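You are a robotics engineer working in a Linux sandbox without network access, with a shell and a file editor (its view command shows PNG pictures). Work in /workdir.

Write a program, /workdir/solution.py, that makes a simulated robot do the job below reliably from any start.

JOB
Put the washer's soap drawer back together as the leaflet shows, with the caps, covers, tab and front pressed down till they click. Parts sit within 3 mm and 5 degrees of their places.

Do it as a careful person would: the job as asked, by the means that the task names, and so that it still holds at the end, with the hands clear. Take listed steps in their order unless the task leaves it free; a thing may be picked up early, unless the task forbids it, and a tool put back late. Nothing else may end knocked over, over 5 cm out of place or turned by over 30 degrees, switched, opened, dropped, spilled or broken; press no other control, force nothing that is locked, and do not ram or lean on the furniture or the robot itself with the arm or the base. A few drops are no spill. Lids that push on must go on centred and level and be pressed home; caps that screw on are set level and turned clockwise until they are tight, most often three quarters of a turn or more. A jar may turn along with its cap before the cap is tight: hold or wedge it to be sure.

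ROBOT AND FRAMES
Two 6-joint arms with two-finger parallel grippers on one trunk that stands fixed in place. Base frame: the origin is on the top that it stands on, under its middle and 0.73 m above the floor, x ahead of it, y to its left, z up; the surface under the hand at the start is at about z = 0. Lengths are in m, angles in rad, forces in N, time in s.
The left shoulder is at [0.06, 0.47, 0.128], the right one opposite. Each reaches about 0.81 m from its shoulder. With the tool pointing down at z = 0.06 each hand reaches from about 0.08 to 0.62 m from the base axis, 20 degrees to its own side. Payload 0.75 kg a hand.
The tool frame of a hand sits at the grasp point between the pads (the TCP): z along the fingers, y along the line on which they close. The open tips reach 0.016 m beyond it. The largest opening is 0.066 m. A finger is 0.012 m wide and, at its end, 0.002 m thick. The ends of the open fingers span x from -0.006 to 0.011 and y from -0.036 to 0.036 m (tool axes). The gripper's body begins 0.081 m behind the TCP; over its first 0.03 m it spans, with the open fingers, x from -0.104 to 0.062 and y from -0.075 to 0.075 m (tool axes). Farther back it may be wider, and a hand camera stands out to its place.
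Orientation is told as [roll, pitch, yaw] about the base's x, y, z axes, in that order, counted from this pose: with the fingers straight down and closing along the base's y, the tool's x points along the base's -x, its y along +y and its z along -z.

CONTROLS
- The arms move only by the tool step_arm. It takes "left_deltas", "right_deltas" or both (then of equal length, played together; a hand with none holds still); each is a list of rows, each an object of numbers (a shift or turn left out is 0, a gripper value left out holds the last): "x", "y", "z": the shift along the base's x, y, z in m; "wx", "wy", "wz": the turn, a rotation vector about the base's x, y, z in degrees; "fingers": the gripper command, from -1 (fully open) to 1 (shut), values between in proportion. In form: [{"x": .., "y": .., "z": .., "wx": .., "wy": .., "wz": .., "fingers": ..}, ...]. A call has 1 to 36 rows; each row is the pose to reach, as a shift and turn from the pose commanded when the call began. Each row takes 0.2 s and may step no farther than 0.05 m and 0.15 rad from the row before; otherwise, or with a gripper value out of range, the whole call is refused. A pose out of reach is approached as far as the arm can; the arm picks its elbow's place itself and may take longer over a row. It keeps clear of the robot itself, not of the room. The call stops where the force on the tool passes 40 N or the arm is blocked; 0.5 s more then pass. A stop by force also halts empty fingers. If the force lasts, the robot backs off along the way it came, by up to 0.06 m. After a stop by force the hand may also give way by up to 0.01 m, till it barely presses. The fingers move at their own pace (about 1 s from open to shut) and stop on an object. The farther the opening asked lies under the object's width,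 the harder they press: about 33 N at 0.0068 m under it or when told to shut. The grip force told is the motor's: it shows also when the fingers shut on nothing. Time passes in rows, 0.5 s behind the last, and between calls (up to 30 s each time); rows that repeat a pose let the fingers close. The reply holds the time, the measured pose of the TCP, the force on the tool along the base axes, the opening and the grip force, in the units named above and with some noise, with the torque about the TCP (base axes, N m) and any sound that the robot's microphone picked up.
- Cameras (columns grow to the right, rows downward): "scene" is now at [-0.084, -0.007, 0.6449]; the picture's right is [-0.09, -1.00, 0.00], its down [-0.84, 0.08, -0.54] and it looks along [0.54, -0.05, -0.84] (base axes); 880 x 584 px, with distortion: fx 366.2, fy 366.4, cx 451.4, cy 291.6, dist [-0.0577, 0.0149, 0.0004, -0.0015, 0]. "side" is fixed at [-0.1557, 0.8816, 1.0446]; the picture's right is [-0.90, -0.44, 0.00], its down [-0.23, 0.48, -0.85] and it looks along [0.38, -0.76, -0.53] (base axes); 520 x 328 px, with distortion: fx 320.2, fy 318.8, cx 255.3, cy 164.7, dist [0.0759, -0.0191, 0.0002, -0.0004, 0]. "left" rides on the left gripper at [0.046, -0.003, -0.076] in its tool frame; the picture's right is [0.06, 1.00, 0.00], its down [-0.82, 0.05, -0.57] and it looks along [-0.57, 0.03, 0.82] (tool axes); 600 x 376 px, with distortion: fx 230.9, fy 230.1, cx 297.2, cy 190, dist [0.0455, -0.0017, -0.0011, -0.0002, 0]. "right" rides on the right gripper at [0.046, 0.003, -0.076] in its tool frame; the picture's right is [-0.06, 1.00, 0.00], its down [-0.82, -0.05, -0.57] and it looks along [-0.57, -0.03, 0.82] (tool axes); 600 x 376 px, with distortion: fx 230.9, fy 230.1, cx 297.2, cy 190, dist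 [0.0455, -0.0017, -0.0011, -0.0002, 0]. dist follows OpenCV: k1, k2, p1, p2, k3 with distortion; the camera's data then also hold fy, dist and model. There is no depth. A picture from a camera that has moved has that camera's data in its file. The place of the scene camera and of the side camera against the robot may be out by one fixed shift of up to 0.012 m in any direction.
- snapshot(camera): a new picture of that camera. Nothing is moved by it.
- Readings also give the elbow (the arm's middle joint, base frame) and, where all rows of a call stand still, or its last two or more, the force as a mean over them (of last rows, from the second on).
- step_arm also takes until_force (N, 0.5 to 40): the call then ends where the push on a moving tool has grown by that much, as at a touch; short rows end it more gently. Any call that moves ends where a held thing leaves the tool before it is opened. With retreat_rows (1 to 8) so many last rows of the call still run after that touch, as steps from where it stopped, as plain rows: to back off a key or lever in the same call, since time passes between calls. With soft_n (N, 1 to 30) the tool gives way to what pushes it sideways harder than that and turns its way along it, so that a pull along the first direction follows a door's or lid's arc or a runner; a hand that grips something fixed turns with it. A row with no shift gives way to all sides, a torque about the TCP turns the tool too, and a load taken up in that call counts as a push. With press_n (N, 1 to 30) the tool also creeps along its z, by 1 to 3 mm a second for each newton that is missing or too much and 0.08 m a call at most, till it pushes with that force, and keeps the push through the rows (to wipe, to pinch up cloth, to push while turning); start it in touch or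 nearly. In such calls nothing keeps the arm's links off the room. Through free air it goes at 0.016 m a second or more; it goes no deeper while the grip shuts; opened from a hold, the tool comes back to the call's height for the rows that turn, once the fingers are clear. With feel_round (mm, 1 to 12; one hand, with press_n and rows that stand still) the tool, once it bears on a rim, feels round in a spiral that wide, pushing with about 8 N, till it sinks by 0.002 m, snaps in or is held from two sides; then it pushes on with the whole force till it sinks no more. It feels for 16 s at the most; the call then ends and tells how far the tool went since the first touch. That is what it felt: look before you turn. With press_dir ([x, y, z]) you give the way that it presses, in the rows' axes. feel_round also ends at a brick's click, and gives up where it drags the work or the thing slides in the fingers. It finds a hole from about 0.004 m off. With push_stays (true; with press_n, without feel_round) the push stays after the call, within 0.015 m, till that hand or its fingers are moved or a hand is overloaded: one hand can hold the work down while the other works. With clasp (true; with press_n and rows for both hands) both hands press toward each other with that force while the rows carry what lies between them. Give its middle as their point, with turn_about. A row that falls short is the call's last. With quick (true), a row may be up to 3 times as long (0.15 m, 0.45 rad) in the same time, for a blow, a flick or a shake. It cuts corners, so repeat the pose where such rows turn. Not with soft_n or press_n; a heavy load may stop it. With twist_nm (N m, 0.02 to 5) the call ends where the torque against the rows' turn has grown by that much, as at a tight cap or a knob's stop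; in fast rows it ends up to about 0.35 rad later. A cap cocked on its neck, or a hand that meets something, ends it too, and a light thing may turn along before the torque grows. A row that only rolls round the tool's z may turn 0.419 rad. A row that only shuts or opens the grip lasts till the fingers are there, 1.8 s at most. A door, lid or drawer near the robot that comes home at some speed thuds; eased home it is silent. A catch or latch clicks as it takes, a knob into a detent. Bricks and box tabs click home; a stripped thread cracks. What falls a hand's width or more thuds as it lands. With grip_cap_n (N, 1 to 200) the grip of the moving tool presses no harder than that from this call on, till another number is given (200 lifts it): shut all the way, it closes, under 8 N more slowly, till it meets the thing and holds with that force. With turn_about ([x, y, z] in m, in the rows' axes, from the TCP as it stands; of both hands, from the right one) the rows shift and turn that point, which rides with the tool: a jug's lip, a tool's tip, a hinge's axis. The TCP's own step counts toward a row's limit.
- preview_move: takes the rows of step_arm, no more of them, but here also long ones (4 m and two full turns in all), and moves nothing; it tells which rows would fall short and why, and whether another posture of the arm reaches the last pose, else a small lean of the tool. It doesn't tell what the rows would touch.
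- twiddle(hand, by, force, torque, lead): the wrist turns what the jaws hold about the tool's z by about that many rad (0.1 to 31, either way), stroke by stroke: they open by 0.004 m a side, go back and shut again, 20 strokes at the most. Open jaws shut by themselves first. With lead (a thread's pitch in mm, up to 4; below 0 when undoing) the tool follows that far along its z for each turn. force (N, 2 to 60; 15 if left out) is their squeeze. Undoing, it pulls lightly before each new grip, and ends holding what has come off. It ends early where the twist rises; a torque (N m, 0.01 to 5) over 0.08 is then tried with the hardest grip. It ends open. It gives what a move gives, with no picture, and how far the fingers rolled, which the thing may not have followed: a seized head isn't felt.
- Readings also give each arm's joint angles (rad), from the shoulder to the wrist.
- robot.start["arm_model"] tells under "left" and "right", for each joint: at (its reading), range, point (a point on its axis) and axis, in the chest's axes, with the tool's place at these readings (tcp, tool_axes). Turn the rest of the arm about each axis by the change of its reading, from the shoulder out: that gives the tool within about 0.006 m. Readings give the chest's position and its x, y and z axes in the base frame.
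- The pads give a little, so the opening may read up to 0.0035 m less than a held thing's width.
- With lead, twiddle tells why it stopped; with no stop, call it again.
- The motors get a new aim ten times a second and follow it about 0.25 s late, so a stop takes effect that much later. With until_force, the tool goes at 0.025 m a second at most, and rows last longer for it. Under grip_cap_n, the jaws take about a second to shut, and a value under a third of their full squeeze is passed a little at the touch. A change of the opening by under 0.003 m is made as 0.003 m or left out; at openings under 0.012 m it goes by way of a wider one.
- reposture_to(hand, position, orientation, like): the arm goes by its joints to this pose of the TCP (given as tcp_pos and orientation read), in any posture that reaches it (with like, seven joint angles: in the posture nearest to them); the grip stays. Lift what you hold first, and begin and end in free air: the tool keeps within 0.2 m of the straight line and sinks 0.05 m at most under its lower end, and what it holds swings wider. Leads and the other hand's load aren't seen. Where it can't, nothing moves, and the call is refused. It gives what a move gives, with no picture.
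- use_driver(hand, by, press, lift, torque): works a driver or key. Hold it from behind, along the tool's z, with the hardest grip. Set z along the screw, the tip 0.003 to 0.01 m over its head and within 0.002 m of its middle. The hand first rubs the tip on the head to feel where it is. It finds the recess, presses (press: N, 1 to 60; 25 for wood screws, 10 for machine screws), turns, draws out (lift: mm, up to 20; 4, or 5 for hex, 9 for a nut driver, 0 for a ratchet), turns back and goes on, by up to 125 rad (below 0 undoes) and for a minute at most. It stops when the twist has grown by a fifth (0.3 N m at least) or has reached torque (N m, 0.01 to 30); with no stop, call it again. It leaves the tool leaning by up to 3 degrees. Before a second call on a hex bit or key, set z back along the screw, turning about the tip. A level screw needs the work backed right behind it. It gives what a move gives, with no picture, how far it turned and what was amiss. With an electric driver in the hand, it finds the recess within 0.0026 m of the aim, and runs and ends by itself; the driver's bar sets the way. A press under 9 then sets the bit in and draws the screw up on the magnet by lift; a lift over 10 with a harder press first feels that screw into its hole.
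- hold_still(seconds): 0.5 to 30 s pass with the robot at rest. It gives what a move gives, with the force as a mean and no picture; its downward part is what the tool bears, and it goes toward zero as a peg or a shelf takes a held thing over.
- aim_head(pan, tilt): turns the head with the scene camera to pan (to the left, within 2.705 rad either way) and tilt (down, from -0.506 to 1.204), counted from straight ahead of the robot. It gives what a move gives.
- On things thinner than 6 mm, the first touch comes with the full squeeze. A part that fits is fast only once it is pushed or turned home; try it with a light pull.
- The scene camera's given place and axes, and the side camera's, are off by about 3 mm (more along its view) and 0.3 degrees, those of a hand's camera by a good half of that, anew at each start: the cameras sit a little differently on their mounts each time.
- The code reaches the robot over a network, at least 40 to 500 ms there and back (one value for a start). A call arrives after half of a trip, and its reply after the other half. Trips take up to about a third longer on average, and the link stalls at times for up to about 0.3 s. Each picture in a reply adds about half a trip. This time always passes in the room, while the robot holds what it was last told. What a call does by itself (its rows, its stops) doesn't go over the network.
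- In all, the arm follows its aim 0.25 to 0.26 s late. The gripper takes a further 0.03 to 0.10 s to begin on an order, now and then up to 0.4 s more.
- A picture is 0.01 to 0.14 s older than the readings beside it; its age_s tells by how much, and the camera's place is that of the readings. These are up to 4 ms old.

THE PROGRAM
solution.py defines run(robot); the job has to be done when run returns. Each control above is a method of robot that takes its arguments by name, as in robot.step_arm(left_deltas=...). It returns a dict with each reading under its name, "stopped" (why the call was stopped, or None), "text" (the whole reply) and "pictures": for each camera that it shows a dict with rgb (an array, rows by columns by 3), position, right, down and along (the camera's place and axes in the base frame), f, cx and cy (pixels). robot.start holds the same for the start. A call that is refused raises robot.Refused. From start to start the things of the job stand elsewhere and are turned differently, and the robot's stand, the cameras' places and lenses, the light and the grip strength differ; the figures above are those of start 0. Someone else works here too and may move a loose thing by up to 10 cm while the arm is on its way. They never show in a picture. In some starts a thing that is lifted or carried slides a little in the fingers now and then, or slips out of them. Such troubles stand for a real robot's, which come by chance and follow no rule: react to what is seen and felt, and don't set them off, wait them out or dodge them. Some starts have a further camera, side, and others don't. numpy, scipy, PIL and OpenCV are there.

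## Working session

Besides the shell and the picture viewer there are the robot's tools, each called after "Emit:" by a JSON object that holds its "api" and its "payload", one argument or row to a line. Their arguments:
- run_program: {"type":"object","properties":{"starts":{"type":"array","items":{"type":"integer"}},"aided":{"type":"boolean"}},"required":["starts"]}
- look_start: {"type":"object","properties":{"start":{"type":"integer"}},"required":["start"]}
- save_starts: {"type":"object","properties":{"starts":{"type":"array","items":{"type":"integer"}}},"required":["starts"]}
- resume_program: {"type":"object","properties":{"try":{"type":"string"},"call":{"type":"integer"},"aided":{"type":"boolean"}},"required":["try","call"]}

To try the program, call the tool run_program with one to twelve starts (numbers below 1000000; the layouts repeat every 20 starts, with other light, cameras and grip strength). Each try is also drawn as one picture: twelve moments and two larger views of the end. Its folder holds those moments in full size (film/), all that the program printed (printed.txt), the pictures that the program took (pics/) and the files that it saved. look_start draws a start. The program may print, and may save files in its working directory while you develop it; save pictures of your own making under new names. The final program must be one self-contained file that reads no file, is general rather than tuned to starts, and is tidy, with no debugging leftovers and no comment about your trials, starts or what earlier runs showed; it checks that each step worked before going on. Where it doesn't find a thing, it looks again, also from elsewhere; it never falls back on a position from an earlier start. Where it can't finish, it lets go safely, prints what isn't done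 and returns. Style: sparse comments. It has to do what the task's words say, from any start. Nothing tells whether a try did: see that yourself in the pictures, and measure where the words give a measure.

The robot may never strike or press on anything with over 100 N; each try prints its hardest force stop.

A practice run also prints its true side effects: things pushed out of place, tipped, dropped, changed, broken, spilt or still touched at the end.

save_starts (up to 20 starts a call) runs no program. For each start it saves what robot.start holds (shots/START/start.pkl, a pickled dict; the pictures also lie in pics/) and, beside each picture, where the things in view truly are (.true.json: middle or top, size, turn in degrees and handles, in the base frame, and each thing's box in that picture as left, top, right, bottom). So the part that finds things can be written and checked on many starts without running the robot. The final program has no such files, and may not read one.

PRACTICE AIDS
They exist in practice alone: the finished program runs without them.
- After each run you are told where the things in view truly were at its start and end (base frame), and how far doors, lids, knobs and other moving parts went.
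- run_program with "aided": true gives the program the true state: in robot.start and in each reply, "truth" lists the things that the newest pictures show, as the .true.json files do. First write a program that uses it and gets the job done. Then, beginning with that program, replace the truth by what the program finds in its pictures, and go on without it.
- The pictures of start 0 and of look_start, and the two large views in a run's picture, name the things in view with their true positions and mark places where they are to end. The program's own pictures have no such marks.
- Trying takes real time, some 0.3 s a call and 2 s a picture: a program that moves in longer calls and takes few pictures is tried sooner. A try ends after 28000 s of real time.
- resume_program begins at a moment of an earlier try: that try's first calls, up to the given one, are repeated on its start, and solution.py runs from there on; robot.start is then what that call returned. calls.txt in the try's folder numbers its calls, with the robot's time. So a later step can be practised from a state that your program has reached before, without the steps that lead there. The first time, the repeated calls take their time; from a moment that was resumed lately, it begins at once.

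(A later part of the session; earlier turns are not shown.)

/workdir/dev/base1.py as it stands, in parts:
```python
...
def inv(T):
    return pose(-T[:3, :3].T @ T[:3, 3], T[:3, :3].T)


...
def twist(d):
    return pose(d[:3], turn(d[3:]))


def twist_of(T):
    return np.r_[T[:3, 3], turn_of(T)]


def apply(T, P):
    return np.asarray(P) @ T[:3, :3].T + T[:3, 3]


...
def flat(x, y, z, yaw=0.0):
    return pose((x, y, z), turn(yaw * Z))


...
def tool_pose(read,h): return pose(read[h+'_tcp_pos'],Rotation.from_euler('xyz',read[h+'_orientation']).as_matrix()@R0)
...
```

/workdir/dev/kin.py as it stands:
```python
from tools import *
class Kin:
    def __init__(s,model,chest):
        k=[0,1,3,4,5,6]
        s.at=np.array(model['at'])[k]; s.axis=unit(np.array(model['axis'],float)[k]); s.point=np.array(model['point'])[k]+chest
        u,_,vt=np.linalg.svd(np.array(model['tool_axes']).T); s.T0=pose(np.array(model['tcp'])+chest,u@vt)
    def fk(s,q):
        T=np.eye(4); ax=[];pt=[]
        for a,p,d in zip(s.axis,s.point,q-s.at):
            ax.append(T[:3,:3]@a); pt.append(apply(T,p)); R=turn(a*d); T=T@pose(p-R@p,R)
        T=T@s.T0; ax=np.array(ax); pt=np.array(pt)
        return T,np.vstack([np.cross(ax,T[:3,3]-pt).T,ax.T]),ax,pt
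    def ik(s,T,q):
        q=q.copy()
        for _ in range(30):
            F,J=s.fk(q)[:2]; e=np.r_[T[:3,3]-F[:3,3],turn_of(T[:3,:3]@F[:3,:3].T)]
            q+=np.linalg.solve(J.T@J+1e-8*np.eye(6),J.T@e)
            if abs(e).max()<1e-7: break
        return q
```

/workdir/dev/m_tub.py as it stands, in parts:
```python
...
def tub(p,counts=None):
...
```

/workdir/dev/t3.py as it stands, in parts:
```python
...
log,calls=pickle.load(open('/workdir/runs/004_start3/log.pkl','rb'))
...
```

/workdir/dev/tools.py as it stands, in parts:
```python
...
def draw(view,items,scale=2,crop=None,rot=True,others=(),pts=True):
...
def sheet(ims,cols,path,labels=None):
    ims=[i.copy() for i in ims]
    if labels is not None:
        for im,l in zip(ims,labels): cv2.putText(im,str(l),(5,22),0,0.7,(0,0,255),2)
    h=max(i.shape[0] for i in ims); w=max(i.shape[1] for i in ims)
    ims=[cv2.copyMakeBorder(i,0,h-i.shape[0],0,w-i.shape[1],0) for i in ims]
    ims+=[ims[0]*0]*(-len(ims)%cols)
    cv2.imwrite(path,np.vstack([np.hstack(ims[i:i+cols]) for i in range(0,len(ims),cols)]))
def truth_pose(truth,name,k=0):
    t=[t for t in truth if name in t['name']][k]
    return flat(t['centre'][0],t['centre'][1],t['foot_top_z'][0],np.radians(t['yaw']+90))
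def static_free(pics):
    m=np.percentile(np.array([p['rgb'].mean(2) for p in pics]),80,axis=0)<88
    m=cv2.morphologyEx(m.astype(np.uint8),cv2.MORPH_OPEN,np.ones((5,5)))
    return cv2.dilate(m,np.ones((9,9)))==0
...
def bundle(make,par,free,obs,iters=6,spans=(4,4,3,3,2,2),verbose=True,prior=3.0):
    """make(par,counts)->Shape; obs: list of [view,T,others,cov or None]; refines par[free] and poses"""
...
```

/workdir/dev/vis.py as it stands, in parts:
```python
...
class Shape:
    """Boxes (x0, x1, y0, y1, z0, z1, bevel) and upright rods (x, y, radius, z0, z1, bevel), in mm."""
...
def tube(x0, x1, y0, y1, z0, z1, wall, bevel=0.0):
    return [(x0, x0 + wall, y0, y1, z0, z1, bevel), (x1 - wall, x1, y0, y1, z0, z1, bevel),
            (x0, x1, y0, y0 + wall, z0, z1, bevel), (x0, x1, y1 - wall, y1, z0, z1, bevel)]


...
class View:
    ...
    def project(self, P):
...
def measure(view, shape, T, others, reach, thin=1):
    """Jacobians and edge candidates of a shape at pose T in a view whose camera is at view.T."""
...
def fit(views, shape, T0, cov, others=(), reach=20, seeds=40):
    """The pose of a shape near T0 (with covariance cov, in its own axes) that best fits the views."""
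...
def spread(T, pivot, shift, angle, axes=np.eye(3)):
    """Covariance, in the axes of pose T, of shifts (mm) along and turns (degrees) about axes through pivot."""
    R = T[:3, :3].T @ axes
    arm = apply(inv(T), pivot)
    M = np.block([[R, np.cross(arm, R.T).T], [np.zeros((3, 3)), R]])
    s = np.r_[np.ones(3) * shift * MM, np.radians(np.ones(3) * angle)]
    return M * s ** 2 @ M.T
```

View /workdir/v/bleach.png

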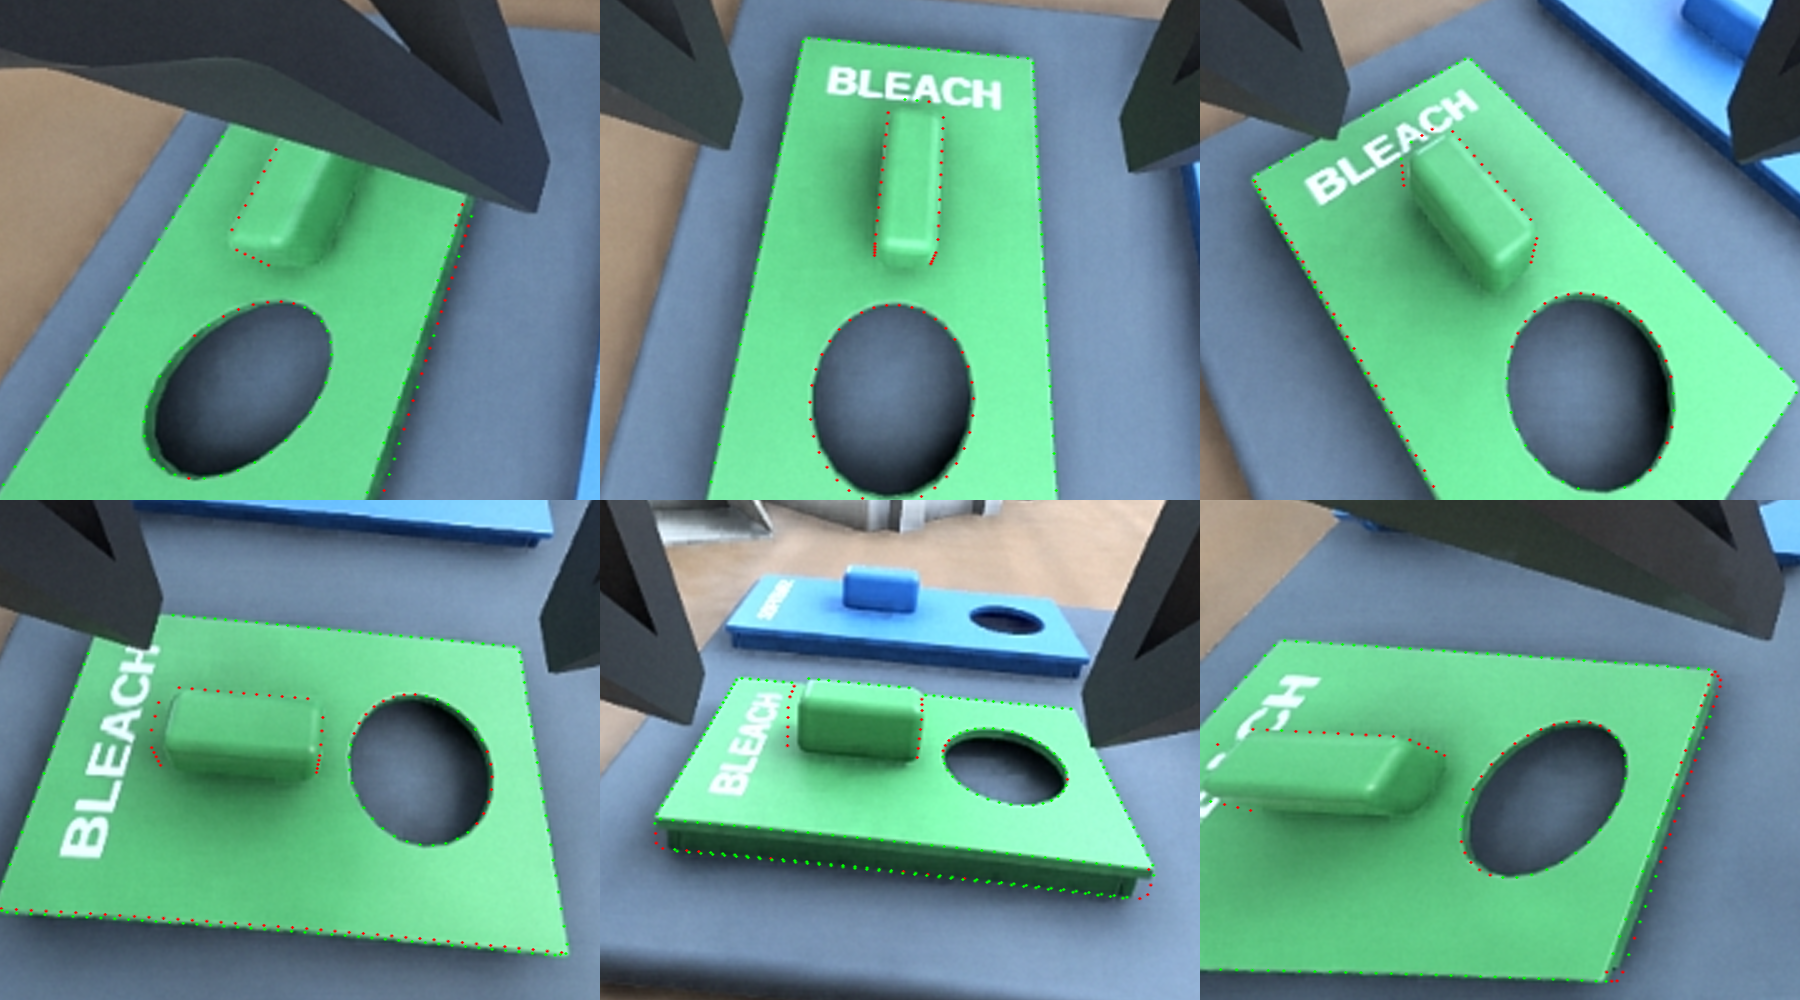

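View /workdir/v/c.png

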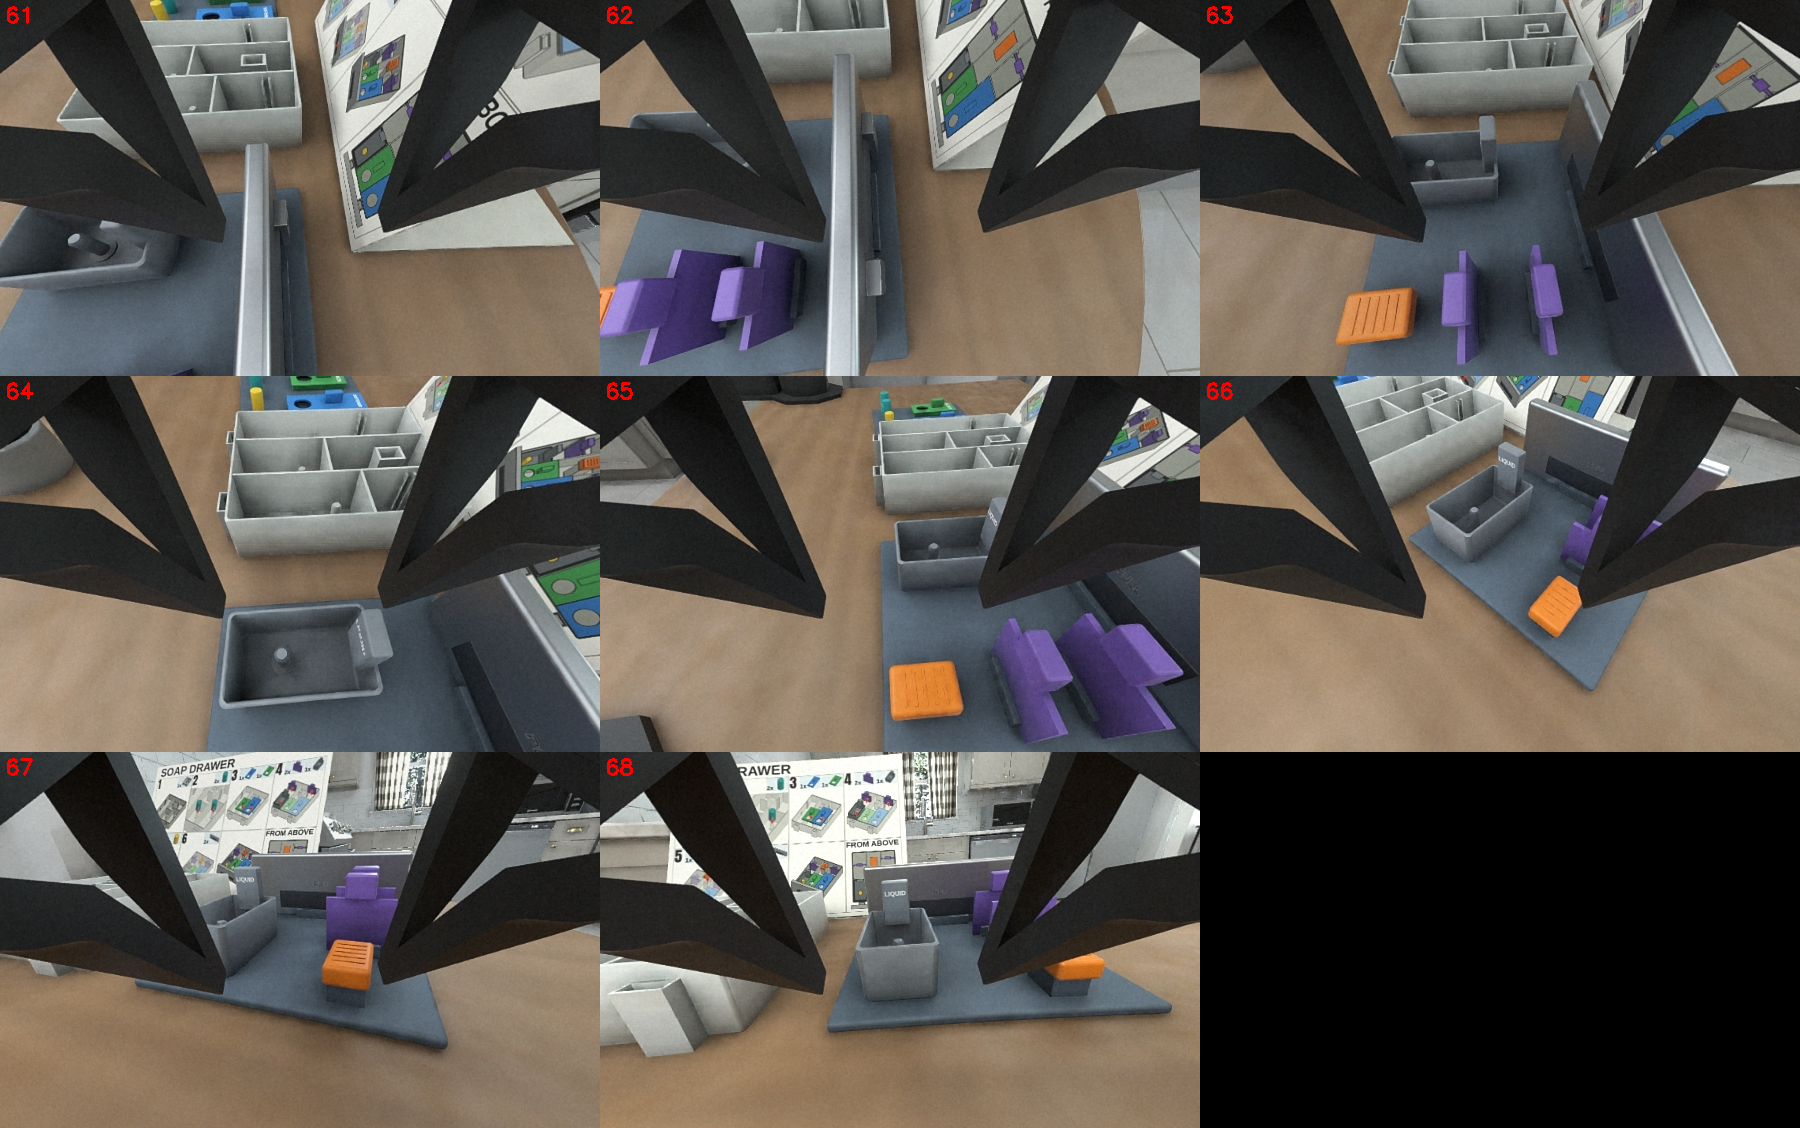

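```bash
cd /workdir/dev; cat t3.py | head -60; python3 - <<'E'
import pickle
a=pickle.load(open('arm3.pkl','rb')); print(type(a), a if len(str(a))<1500 else str(a)[:1500])
L=pickle.load(open('/workdir/runs/004_start3/log.pkl','rb'))[0]
print([(i,l['cam'][0],l['tag']) for i,l in enumerate(L)])
s=pickle.load(open('/workdir/shots/3/start.pkl','rb')); print(s['arm_model']['right']); print({k:v for k,v in s['pictures']['right'].items() if k!='rgb'})
E
```

```text
from kin import *
import m_tub
S=m_tub.tub(pickle.load(open('tub_par.pkl','rb')))
log,calls=pickle.load(open('/workdir/runs/004_start3/log.pkl','rb'))
st=pickle.load(open('/workdir/shots/3/start.pkl','rb'))
K=Kin(st['arm_model']['right'],np.array([0,0,0.128]))
free=static_free([l['pic'] for l in log if l['tag']!='open'])
k=[0,1,3,4,5,6]
np.set_printoptions(precision=1,suppress=True,linewidth=200)
byt={r['t']:(p,R) for h,p,R,r in calls}
out=[]
for l in log:
    if l['tag'] in('rmat','open'): continue
    v=View(l['pic']); v.free=free; T0=flat(.375,-.065,0); tcp=tool_pose(l['read'],'right')
    F=fit([v],S,T0,spread(T0,tcp[:3,3],8,3),reach=35,seeds=80)
    true=T0@inv(F.T)@tcp; q=np.array(l['read']['right_joint angles'])[k]
    qr=K.ik(tcp,q); qt=K.ik(true,q); qc=K.ik(pose(*byt[l['read']['t']]),q)
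    out.append((l['tag'],qr,qt,qc))
    print(l['tag'],F.count,(true[:3,3]-tcp[:3,3])*1000,np.degrees(turn_of(true@inv(tcp))),'true-read',(qt-qr)*1000,'cmd-read',(qc-qr)*1000,'q',np.degrees(qr).astype(int))
pickle.dump(out,open('arm3.pkl','wb'))
<class 'list'> [('post', array([ 0.98340628,  0.67356662,  0.91846606, -0.01022794,  1.56878231,
       -0.48627006]), array([ 1.01023596,  0.69106566,  0.90286741, -0.07601489,  1.55941569,
       -0.40633167]), array([ 0.99344653,  0.67486026,  0.90900275, -0.02935022,  1.55578437,
       -0.48825064])), ('post', array([ 0.9279509 ,  0.48277483,  1.2276758 , -0.19064813,  1.32659642,
        1.07576858]), array([ 0.95243907,  0.49548368,  1.22059613, -0.25814974,  1.31283293,
        1.15402359]), array([ 0.92212604,  0.46886375,  1.21587494, -0.18799121,  1.33847621,
        1.07880577])), ('post', array([0.99120958, 0.63806777, 0.96039966, 0.02097699, 1.6604368 ,
       0.37868423]), array([ 1.017165  ,  0.65400969,  0.94800318, -0.04446527,  1.64980346,
        0.45667446]), array([0.99897428, 0.6472877 , 0.93770394, 0.00770239, 1.66671234,
       0.37977363])), ('post', array([0.92142824, 0.22661752, 1.57166684, 0.10706261, 1.19633974,
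       0.55805171]), array([0.94928215, 0.2384762 , 1.56917801, 0.03911746, 1.17630334,
       0.63806809]), array([0.92213964, 0.22025109, 1.56113803, 0.09974425, 1.20149749,
       0.57108191])), ('post', array([0.80262106, 0.74373048, 0.74699933, 0.19249177, 1.65500121,
       0.51661068]), array([0.82959572, 0.75788442, 0.73669893, 0.1252222 , 1.64144758,
       0.59536104]), array([0.80112023, 0.76389423, 0.69958366, 0.1885293 , 1.67818333,
       0.51924119])), ('post', array([ 0.78506689,  0.33310534,  1.44520785,  0.21248659,  1.31919525,
      
[(0, 'r', 'post'), (1, 'r', 'post'), (2, 'r', 'post'), (3, 'r', 'post'), (4, 'r', 'post'), (5, 'r', 'post'), (6, 'r', 'post'), (7, 'r', 'post'), (8, 'r', 'post'), (9, 'r', 'post'), (10, 'r', 'post'), (11, 'r', 'post'), (12, 'r', 'post'), (13, 'r', 'post'), (14, 'r', 'hy'), (15, 'r', 'hy1'), (16, 'r', 'hy1'), (17, 'r', 'hy1'), (18, 'r', 'hy1'), (19, 'r', 'hy1'), (20, 'r', 'hy1'), (21, 'r', 'hy1'), (22, 'r', 'hy2'), (23, 'r', 'hy2'), (24, 'r', 'hy2'), (25, 'r', 'hy2'), (26, 'r', 'hy2'), (27, 'r', 'hy2'), (28, 'r', 'hy2'), (29, 'r', 'hy0'), (30, 'r', 'hy0'), (31, 'r', 'hy0'), (32, 'r', 'hy0'), (33, 'r', 'hy0'), (34, 'r', 'hy0'), (35, 'r', 'hy0'), (36, 'r', 'hyaw'), (37, 'r', 'hyaw'), (38, 'r', 'hyaw'), (39, 'r', 'hyaw'), (40, 'r', 'hyaw'), (41, 'r', 'hyaw'), (42, 'r', 'hyaw'), (43, 'r', 'hyaw'), (44, 'r', 'open'), (45, 'r', 'open'), (46, 'r', 'open'), (47, 'r', 'open'), (48, 'r', 'open'), (49, 'r', 'rmat'), (50, 'r', 'rmat'), (51, 'r', 'rmat'), (52, 'r', 'rmat'), (53, 'r', 'rmat'), (54, 'r', 'rmat'), (55, 'r', 'rmat'), (56, 'r', 'rmat'), (57, 'r', 'rmat'), (58, 'r', 'rmat'), (59, 'r', 'rmat'), (60, 'r', 'rmat'), (61, 'r', 'rmat'), (62, 'r', 'rmat'), (63, 'r', 'rmat'), (64, 'r', 'rmat'), (65, 'r', 'rmat'), (66, 'r', 'rmat'),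 (67, 'r', 'rmat'), (68, 'r', 'rmat')]
{'at': [0.87528, 0.1117, 0.0, 1.32715, 0.00087, 1.72299, 0.86882], 'range': [[-3.05433, 3.05433], [-1.81514, 1.22173], [0.0, 0.0], [0.03491, 3.10669], [-3.05433, 3.05433], [-1.8326, 2.19911], [-3.05433, 3.05433]], 'point': [[0.06, -0.47, -0.048], [0.06, -0.47, 0.0], [0.06, -0.47, 0.0], [0.1194, -0.3989, 0.2915], [0.2464, -0.2467, 0.3178], [0.3099, -0.1706, 0.331], [0.3085, -0.1722, 0.2263]], 'axis': [[0.0, 0.0, 1.0], [-0.7677, 0.6408, 0.0], [0.0, 0.0, 0.0], [-0.7677, 0.6408, 0.0], [0.6352, 0.761, 0.1316], [-0.7678, 0.6407, 0.0009], [-0.0137, -0.015, -0.9998]], 'slides': [False, False, False, False, False, False, False], 'tcp': [0.3073, -0.1736, 0.1313], 'tool_axes': [[-0.9999, -0.0057, 0.013], [-0.0059, 0.9999, -0.0149], [-0.0129, -0.015, -0.9998]]}
{'position': array([ 0.2616, -0.1693,  0.337 ]), 'right': array([ 0.0547,  0.9984, -0.016 ]), 'down': array([ 0.8242, -0.0361,  0.5651]), 'along': array([ 0.5636, -0.0441, -0.8249]), 'f': 230.9, 'cx': 297.2, 'cy': 190.0, 'fy': 230.1, 'dist': array([ 0.0455, -0.0017, -0.0011, -0.0002,  0.    ]), 'model': 'radial', 'age_s': 0.035}
```

```bash
cd /workdir/dev; cat > t7.py <<'E'
from kin import *
import m_tub
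from scipy.optimize import least_squares
S=m_tub.tub(pickle.load(open('tub_par.pkl','rb')))
log,calls=pickle.load(open('/workdir/runs/004_start3/log.pkl','rb'))
st=pickle.load(open('/workdir/shots/3/start.pkl','rb'))
K=Kin(st['arm_model']['right'],np.array([0,0,0.128]))
free=static_free([l['pic'] for l in log if l['tag']!='open'])
k=[0,1,3,4,5,6]; obs=[]; T0=flat(.375,-.065,0)
for i,l in enumerate(log):
    if l['tag'] in('open',) or l['tag'][:2]=='hy' and i%7: continue
    v=View(l['pic']); v.free=free; tcp=tool_pose(l['read'],'right')
    F=fit([v],S,T0,spread(T0,tcp[:3,3],8,3),reach=35,seeds=80)
    q=K.ik(tcp,np.array(l['read']['right_joint angles'])[k])
    print(i,F.count,round(F.share,2),end=' | ')
    if F.count>120 and F.share>0.6: obs.append((i,q,inv(tcp)@v.T,inv(v.T)@F.T,F.cov))
def flex(q):
    T,J,ax,pt=K.fk(q); c=T[:3,3]-0.12*T[:3,2]
    return np.array([np.cross(c-p,-Z)@a for a,p in zip(ax,pt)])
def cam(x,q,M): return K.fk(q+x[:6]+x[12:18]*flex(q))[0]@M@twist(x[6:12])
def res(x,fl,raw=False):
    r=[]
    for i,q,M,C,cov in obs:
        e=twist_of(inv(cam(x,q,M)@C)@T0)
        r.append(np.r_[e[:3]*1000,np.degrees(e[3:])] if raw else np.linalg.solve(np.linalg.cholesky(cov+np.diag([2e-4**2]*3+[1e-3**2]*3)),e))
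    return np.array(r) if raw else np.r_[np.ravel(r),x[:6]/.05,x[6:9]/.002,x[9:12]/.004,x[12:]/fl]
np.set_printoptions(precision=2)
for fl in(1e-5,0.1):
    s=least_squares(res,np.zeros(18),args=(fl,)); print('\n',s.cost,s.x*1000); R=res(s.x,fl,True); print(np.sqrt((R**2).mean(0)))
print(np.c_[[o[0] for o in obs],R])
pickle.dump({i:cam(s.x,K.ik(tool_pose(l['read'],'right'),np.array(l['read']['right_joint angles'])[k]),obs[0][2]) for i,l in enumerate(log)},open('cams004.pkl','wb'))
E
python3 t7.py
```

```text
0 741 0.95 | 1 796 0.93 | 2 919 0.89 | 3 1101 0.85 | 4 813 0.95 | 5 964 0.92 | 6 1184 0.89 | 7 1177 0.93 | 8 828 0.91 | 9 969 0.88 | 10 987 0.86 | 11 984 0.93 | 12 760 0.96 | 13 844 0.95 | 14 715 0.87 | 21 717 0.87 | 28 716 0.87 | 35 719 0.87 | 42 718 0.87 | 49 0 0.0 | 50 0 0.0 | 51 0 0.0 | 52 0 0.0 | 53 51 0.23 | 54 77 0.23 | 55 164 0.94 | 56 0 0.0 | 57 0 0.0 | 58 31 0.97 | 59 0 0.0 | 60 105 0.61 | 61 873 0.89 | 62 205 0.33 | 63 1051 0.95 | 64 1143 0.92 | 65 1023 0.86 | 66 705 0.9 | 67 63 0.39 | 68 154 0.83 | 
 102.73574452050266 [ 26.63   5.35   0.69 -67.52 -14.96  77.75   1.     0.3    2.36   0.97   0.28   0.37   0.    -0.    -0.     0.    -0.     0.  ]
[0.41 0.33 0.3  0.13 0.07 0.11]

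 90.5172142304749 [ 26.52  10.01   1.74 -67.39 -13.72  77.25   0.95   0.23   2.02  -0.21   0.29   0.68   0.    -6.23 -10.01  -0.43  -2.41  -0.04]
[0.38 0.34 0.17 0.12 0.07 0.11]
[[ 0.    1.    0.42  0.1  -0.    0.06 -0.13]
 [ 1.   -0.28 -0.19 -0.05 -0.03  0.01 -0.16]
 [ 2.   -0.18  0.05  0.16 -0.03  0.11 -0.06]
 [ 3.   -0.35  0.24 -0.07  0.09 -0.1  -0.07]
 [ 4.   -0.1   0.06  0.06  0.02 -0.04 -0.03]
 [ 5.    0.32  0.31  0.2   0.11 -0.02 -0.01]
 [ 6.   -0.28  0.56 -0.32  0.03 -0.05 -0.08]
 [ 7.    0.02  0.11 -0.01  0.15 -0.05 -0.02]
 [ 8.    0.44  0.16  0.12  0.    0.11 -0.11]
 [ 9.    0.34  0.28  0.06  0.14 -0.02 -0.05]
 [10.    0.3   0.23 -0.02  0.14  0.06 -0.08]
 [11.    0.44  0.12  0.12  0.12  0.05 -0.16]
 [12.   -0.2  -0.05 -0.07 -0.05 -0.1  -0.14]
 [13.    0.06 -0.23  0.16  0.01 -0.01 -0.11]
 [14.   -0.07 -0.11  0.03 -0.04  0.03 -0.1 ]
 [21.    0.05  0.07 -0.23 -0.05  0.02 -0.1 ]
 [28.   -0.06 -0.1  -0.12 -0.04  0.08 -0.08]
 [35.    0.04 -0.1  -0.35 -0.04  0.04 -0.11]
 [42.   -0.01  0.05 -0.16 -0.03  0.07 -0.09]
 [55.   -0.15 -0.24 -0.37 -0.15  0.   -0.07]
 [61.   -0.25 -0.62  0.19 -0.17 -0.05 -0.09]
 [63.   -0.4  -0.73  0.07 -0.27 -0.05 -0.11]
 [64.   -0.19 -0.22  0.26 -0.1  -0.07 -0.14]
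 [65.   -0.86  0.   -0.19 -0.29 -0.13 -0.12]
 [66.   -0.57  0.86  0.1  -0.03 -0.15 -0.16]
 [68.    0.64  0.53 -0.1  -0.16 -0.06 -0.12]]
```

```bash
cd /workdir/dev
cat > m_right.py <<'E'
from tools import *
from m_cover import PURPLE,ORANGE
def gate(p,c=None):
    return Shape([(-p['t']/2,p['t']/2,-p['w']/2,p['w']/2,0,p['h'],0),(-p['bt']/2,p['bt']/2,-p['bw']/2,p['bw']/2,p['b0'],72,p['bb'])],hue=PURPLE,counts=c,step=2.5,floor=14)
def tab(p,c=None):
    return Shape([(-p['l']/2,p['l']/2,-p['w']/2,p['w']/2,p['z0'],28,p['b'])],hue=ORANGE,counts=c,step=2)
def cup(p,c=None):
    x,y=p['l']/2,p['w']/2
    B=tube(-x,x,-y,y,0,p['h'],p['wall'],p['b'])+[(p['h0'],p['h1'],-p['hw']/2,p['hw']/2,p['hz'],74,p['hb']),(-x+1,x-1,-y+1,y-1,0,2,0)]
    return Shape(B,[(p['px'],0,p['pr'],0,p['pz'],.5)],counts=c,step=2.5,floor=4,corners=[(a*x,b*y,6) for a in(-1,1) for b in(-1,1)])
def panel(p,c=None):
    B=[(p['x0'],p['x1'],-p['w']/2,p['w']/2,0,82,p['b'])]+[(p['x1']-1,p['hx'],s*p['hy']-p['hw']/2,s*p['hy']+p['hw']/2,p['hz']-5,p['hz'],.5) for s in(-1,1)]
    return Shape(B,counts=c,step=3,floor=14)
PAR=dict(gate=dict(t=4,w=56,h=54,bt=12,bw=26,b0=52,bb=2),tab=dict(l=42,w=28,z0=16,b=2.5),
  cup=dict(l=95,w=56,h=44,wall=2.5,b=.8,h0=35.5,h1=47.5,hw=26,hz=34,hb=2,px=-14,pr=4,pz=30),
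  panel=dict(x0=-12.5,x1=1.5,w=200,b=3,hx=12.5,hy=55,hw=22,hz=52))
if __name__=='__main__':
    L=pickle.load(open('/workdir/runs/004_start3/log.pkl','rb'))[0]; cams=pickle.load(open('cams004.pkl','rb'))
    fr=static_free([l['pic'] for l in L if l['tag']!='open']); V=[]
    for i in range(49,69):
        v=View(L[i]['pic']); v.free=fr; v.T=cams[i]; V.append(v)
    tr=pickle.load(open('/workdir/shots/3/start.pkl','rb')).get('truth') or L[66]['truth']
    items=[('gate',gate,'gate',0),('gate',gate,'gate',1),('tab',tab,'tab',0),('cup',cup,'cup',0),('panel',panel,'panel',0)]
    SC=[(mk(PAR[n]),truth_pose(tr,t,k)) for n,mk,t,k in items]
    for j,(n,mk,t,k) in enumerate(items):
        if len(sys.argv)>1 and n not in sys.argv[1:]: continue
        P=PAR[n]; T=SC[j][1]; oth=SC[:j]+SC[j+1:]
        for rep in range(3):
            S=mk(P); T=fit(V,S,T,spread(T,T[:3,3],1.5,3 if n=='gate' else .6),oth,reach=10).T
            obs=[[v,T,oth,(T,spread(T,T[:3,3],.4,.15))] for v in V]
            P=bundle(mk,P,[q for q in P if q not in('hb',)],obs,iters=6,spans=(9,7,5,4,3,2) if rep==0 else (5,4,3,3,2,2),verbose=rep==2)
        print(n,twist_of(T)); S=mk(P); SC[j]=(S,T); ims=[]
        r={'gate':60,'tab':45,'cup':90,'panel':150}[n]
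        for o in obs:
            c=apply(inv(o[0].T)@o[1],[0,0,0.02 if n=='tab' else .05]); uv=o[0].project(c); u,w=int(np.clip(599-uv[0],r,600-r)),int(np.clip(375-uv[1],r,376-r))
            ims.append((-len(measure(o[0],S,o[1],oth,3)[0])/c[2],len(ims),draw(o[0],[(S,o[1])],200/r,(u-r,w-r,u+r,w+r),others=oth)))
        sheet([i[2] for i in sorted(ims)[:8]],4,f'/workdir/v/{n}.png')
E
python3 m_right.py; cd ../v; python3 -c "
import cv2,numpy as np
a=[cv2.resize(cv2.imread(n+'.png'),(1600,800)) for n in('gate','tab','cup','panel')]
cv2.imwrite('a.png',np.vstack([a[0][:400],a[1][:400],a[2]])); cv2.imwrite('b.png',a[3])"
```

```text
rms 0.295 hit 0.66 t=4.09(0.11), w=56.20(0.15), h=52.47(0.19), bt=11.76(0.28), bw=23.78(0.23), b0=52.96(0.54), bb=1.13(0.48)
gate [ 0.3978 -0.3804  0.0075 -0.0004 -0.0439 -0.0105]
rms 0.415 hit 0.61 t=4.06(0.11), w=56.17(0.17), h=52.18(0.22), bt=11.62(0.23), bw=23.69(0.24), b0=52.63(0.52), bb=1.31(0.43)
gate [ 0.3499 -0.3795  0.0077  0.0088 -0.0274 -0.0182]
rms 0.281 hit 0.88 l=41.77(0.21), w=27.84(0.17), z0=14.27(0.35), b=2.32(0.42)
tab [ 0.2911 -0.3802  0.0095 -0.0084 -0.001  -0.0094]
rms 0.34 hit 0.88 l=95.02(0.25), w=56.40(0.21), h=43.78(0.17), wall=2.83(0.18), b=0.86(0.40), h0=35.69(0.14), h1=47.59(0.14), hw=25.81(0.16), hz=30.13(0.33), px=-12.19(0.11), pr=3.79(0.07), pz=33.97(0.21)
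cup [ 0.3282 -0.2651  0.0083 -0.0065 -0.0005 -0.005 ]
rms 0.432 hit 0.71 x0=-11.92(0.16), x1=1.81(0.20), w=198.02(0.48), b=1.43(0.38), hx=11.69(0.20), hy=54.57(0.27), hw=19.20(0.32), hz=58.51(0.60)
panel [ 0.4574 -0.3253  0.0079  0.002   0.0106 -0.0071]
```

View /workdir/v/a.png

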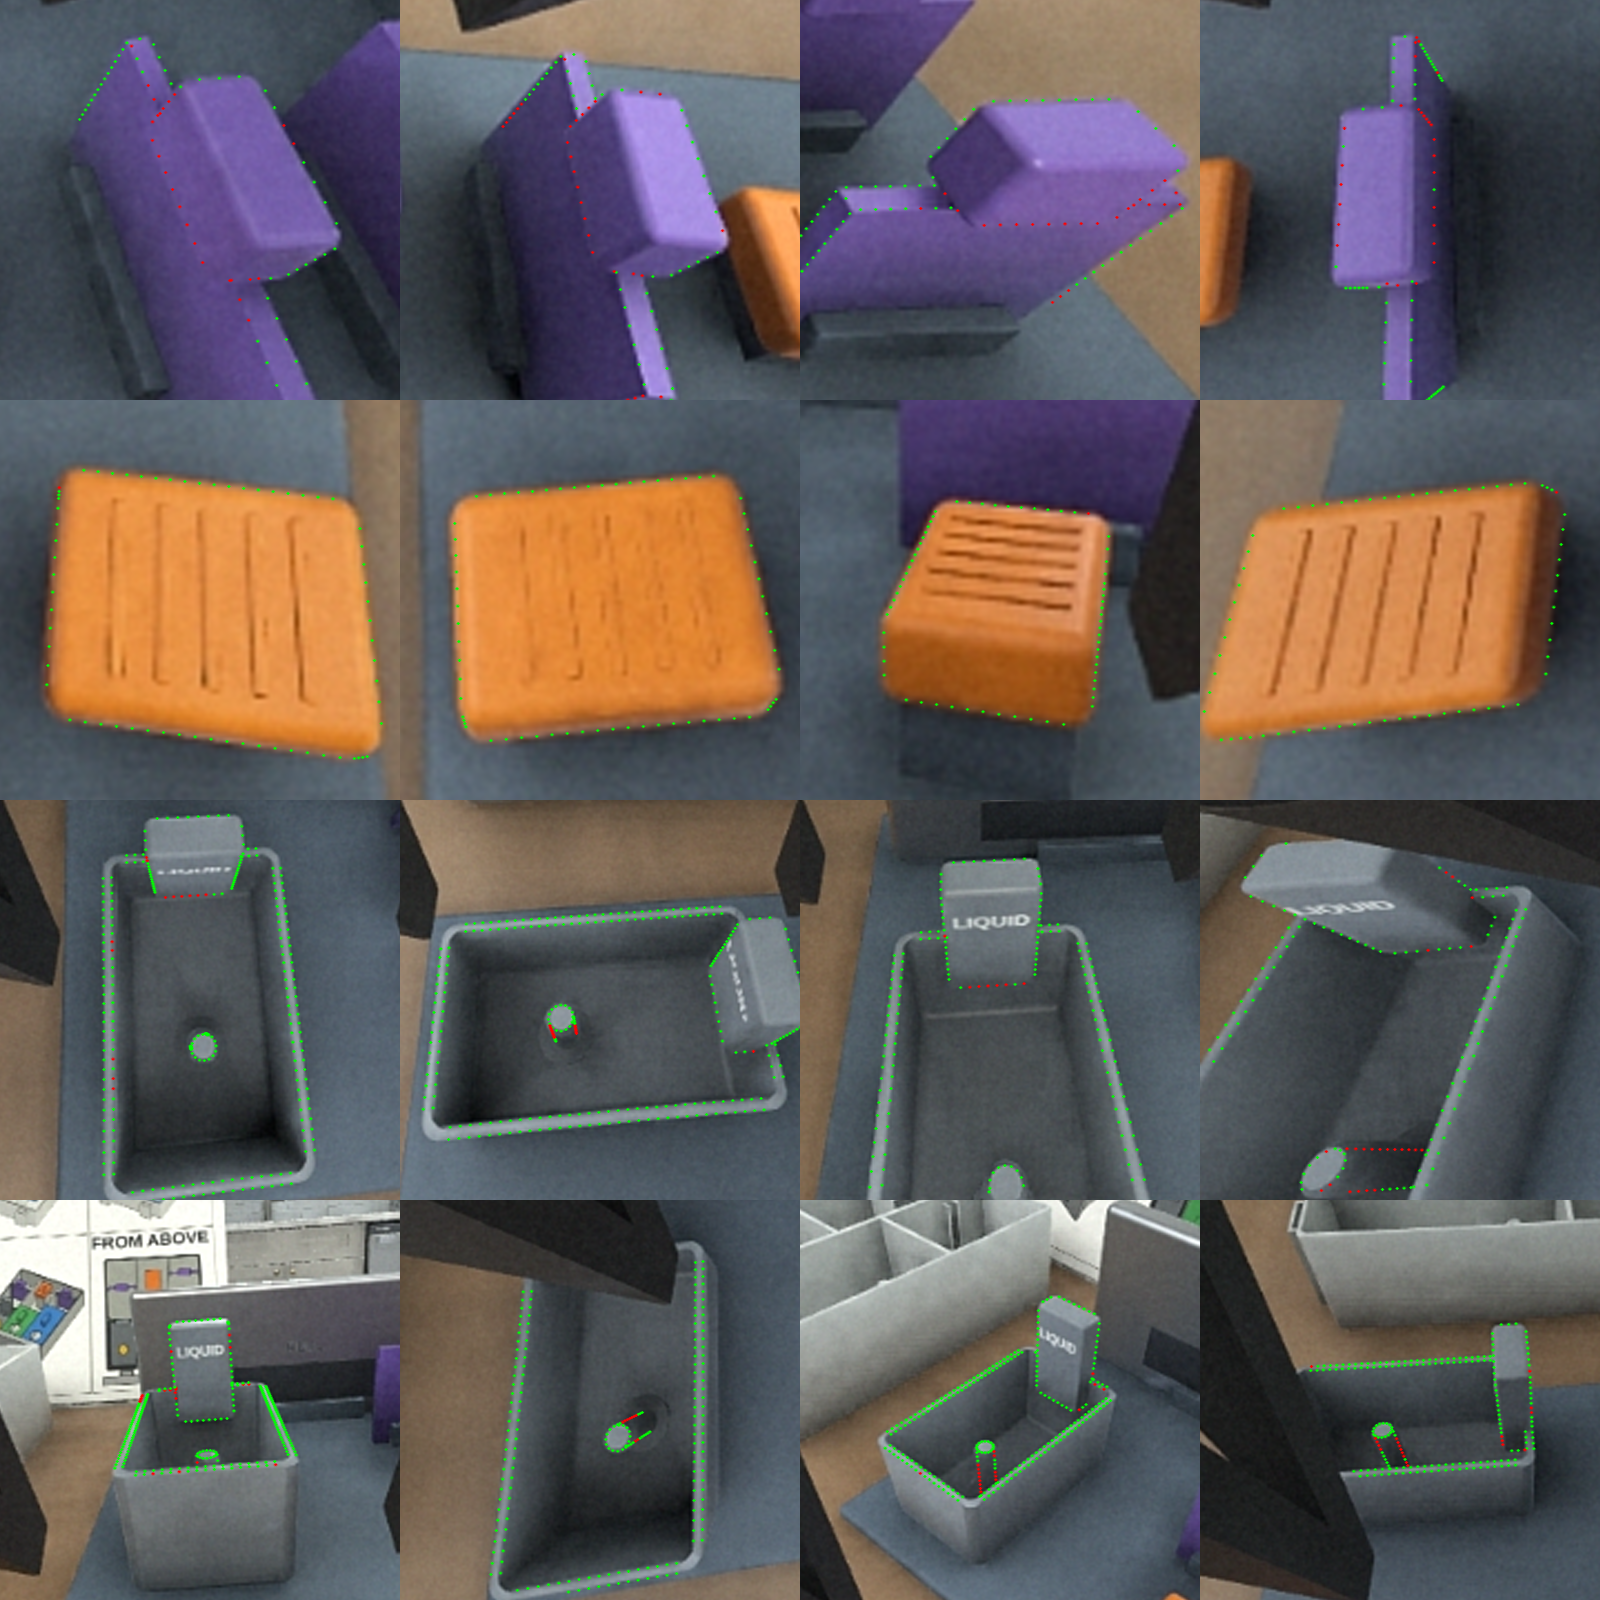

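View /workdir/v/b.png

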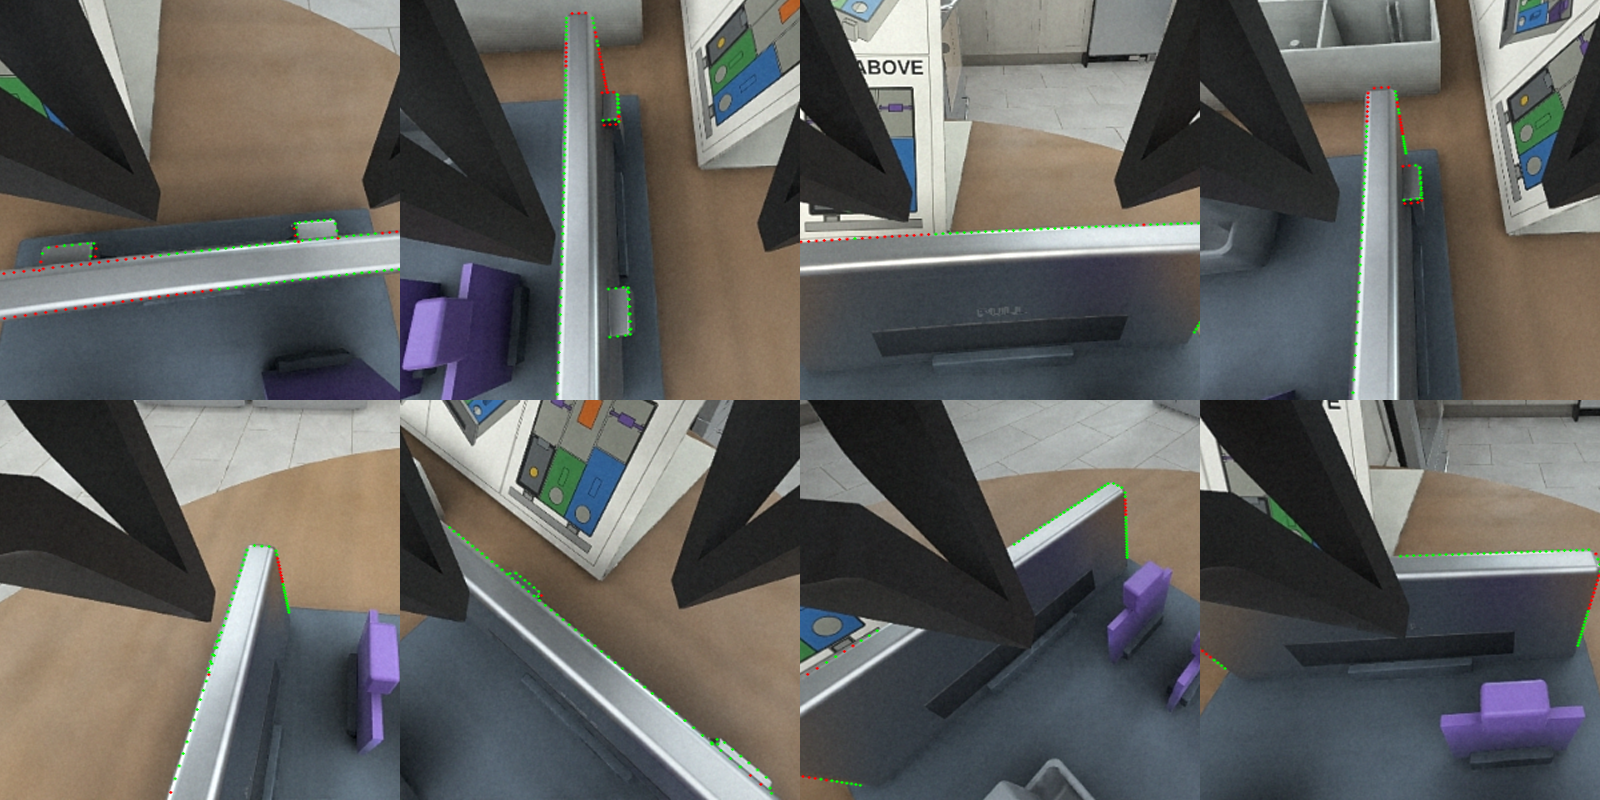

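```bash
cd /workdir/dev
python3 - <<'E'
from tools import *
ims=[]
for s in range(20):
    st=pickle.load(open(f'/workdir/shots/{s}/start.pkl','rb')); v=View(st['pictures']['scene'])
    uv=v.project(apply(inv(v.T),[0.38,-0.07,0])); u,w=int(uv[0]),int(uv[1])
    im=cv2.copyMakeBorder(v.rgb[...,::-1],50,50,50,50,0)[w-60:w+150,u-190:u+290]; ims.append(cv2.resize(im,None,fx=.85,fy=.85,interpolation=cv2.INTER_AREA))
    print(s,v.T[:3,3],st['head pan, tilt'],v.f,list(st['pictures']),st['left_tcp_pos'],st['right_tcp_pos'])
sheet(ims,4,'/workdir/v/a.png',range(20))
E
```

```text
0 [-0.084  -0.007   0.6449] [-0.093, 0.998] [366.2 366.4] ['scene', 'right', 'left', 'side'] [0.3447, 0.0758, 0.2213] [0.3529, -0.2226, 0.2232]
1 [-0.0772 -0.0031  0.6525] [-0.038, 0.902] [461.6 461.9] ['scene', 'right', 'left', 'side'] [0.3424, 0.0838, 0.2213] [0.3202, -0.1476, 0.2226]
2 [-0.0914 -0.0179  0.6396] [-0.255, 1.07] [376.  376.3] ['scene', 'right', 'left', 'side'] [0.3314, 0.1211, 0.2224] [0.3154, -0.1571, 0.2228]
3 [-0.0834 -0.0008  0.6451] [-0.01, 0.995] [442.7 443. ] ['scene', 'right', 'left', 'side'] [0.34, 0.0943, 0.2491] [0.3073, -0.1737, 0.2594]
4 [-0.0858 -0.0164  0.6445] [-0.218, 1.002] [426.5 426.8] ['scene', 'right', 'left', 'side'] [0.3405, 0.0935, 0.2556] [0.3616, -0.2077, 0.2227]
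5 [-0.0802 -0.0125  0.65  ] [-0.155, 0.932] [493.2 493.5] ['scene', 'right', 'left', 'side'] [0.3333, 0.1158, 0.2216] [0.3121, -0.1627, 0.2224]
6 [-0.0894  0.0033  0.6393] [0.047, 1.073] [393.9 394.2] ['scene', 'right', 'left', 'side'] [0.333, 0.1154, 0.2217] [0.3124, -0.1638, 0.2231]
7 [-0.0763 -0.0138  0.6551] [-0.164, 0.871] [439.9 440.2] ['scene', 'right', 'left', 'side'] [0.3436, 0.0801, 0.2215] [0.316, -0.156, 0.2231]
8 [-0.0773 -0.0325  0.6611] [-0.375, 0.801] [364.8 365. ] ['scene', 'right', 'left', 'side'] [0.3444, 0.0775, 0.2442] [0.2934, -0.1972, 0.2996]
9 [-0.0871 -0.0086  0.6419] [-0.117, 1.037] [435.  435.3] ['scene', 'right', 'left', 'side'] [0.3457, 0.0657, 0.2214] [0.3145, -0.16, 0.2229]
10 [-0.0821 -0.006   0.6468] [-0.077, 0.972] [383.6 383.8] ['scene', 'right', 'left', 'side'] [0.3272, 0.1315, 0.2222] [0.3508, -0.2261, 0.2238]
11 [-0.0779 -0.0018  0.6516] [-0.023, 0.913] [367.6 367.8] ['scene', 'right', 'left', 'side'] [0.3453, 0.0701, 0.2209] [0.3586, -0.2139, 0.2228]
12 [-0.0754 -0.0167  0.657 ] [-0.195, 0.848] [404.4 404.6] ['scene', 'right', 'left', 'side'] [0.3442, 0.0759, 0.2218] [0.3874, -0.2707, 0.2232]
13 [-0.0784 -0.0023  0.6509] [-0.03, 0.922] [410.5 410.8] ['scene', 'right', 'left', 'side'] [0.3295, 0.1261, 0.2222] [0.2931, -0.1986, 0.302]
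14 [-0.0813 -0.0048  0.6476] [-0.063, 0.963] [423.9 424.1] ['scene', 'right', 'left', 'side'] [0.3427, 0.0811, 0.2218] [0.3146, -0.1595, 0.2232]
15 [-0.084  -0.0097  0.6452] [-0.127, 0.993] [361.5 361.7] ['scene', 'right', 'left', 'side'] [0.3412, 0.0888, 0.2218] [0.3603, -0.2099, 0.2234]
16 [-0.0744  0.0047  0.6564] [0.056, 0.855] [431.1 431.4] ['scene', 'right', 'left', 'side'] [0.2831, 0.0562, 0.264] [0.317, -0.1545, 0.2701]
17 [-0.0717 -0.002   0.6601] [-0.024, 0.813] [392.6 392.8] ['scene', 'right', 'left', 'side'] [0.3446, 0.0745, 0.2205] [0.2986, -0.1891, 0.2691]
18 [-0.0755 -0.0069  0.6551] [-0.082, 0.871] [436.  436.3] ['scene', 'right', 'left', 'side'] [0.3404, 0.0935, 0.2449] [0.3089, -0.1723, 0.2849]
19 [-0.068  -0.0061  0.6667] [-0.066, 0.738] [368.6 368.8] ['scene', 'right', 'left', 'side'] [0.3387, 0.0992, 0.2216] [0.3527, -0.2236, 0.2235]
```

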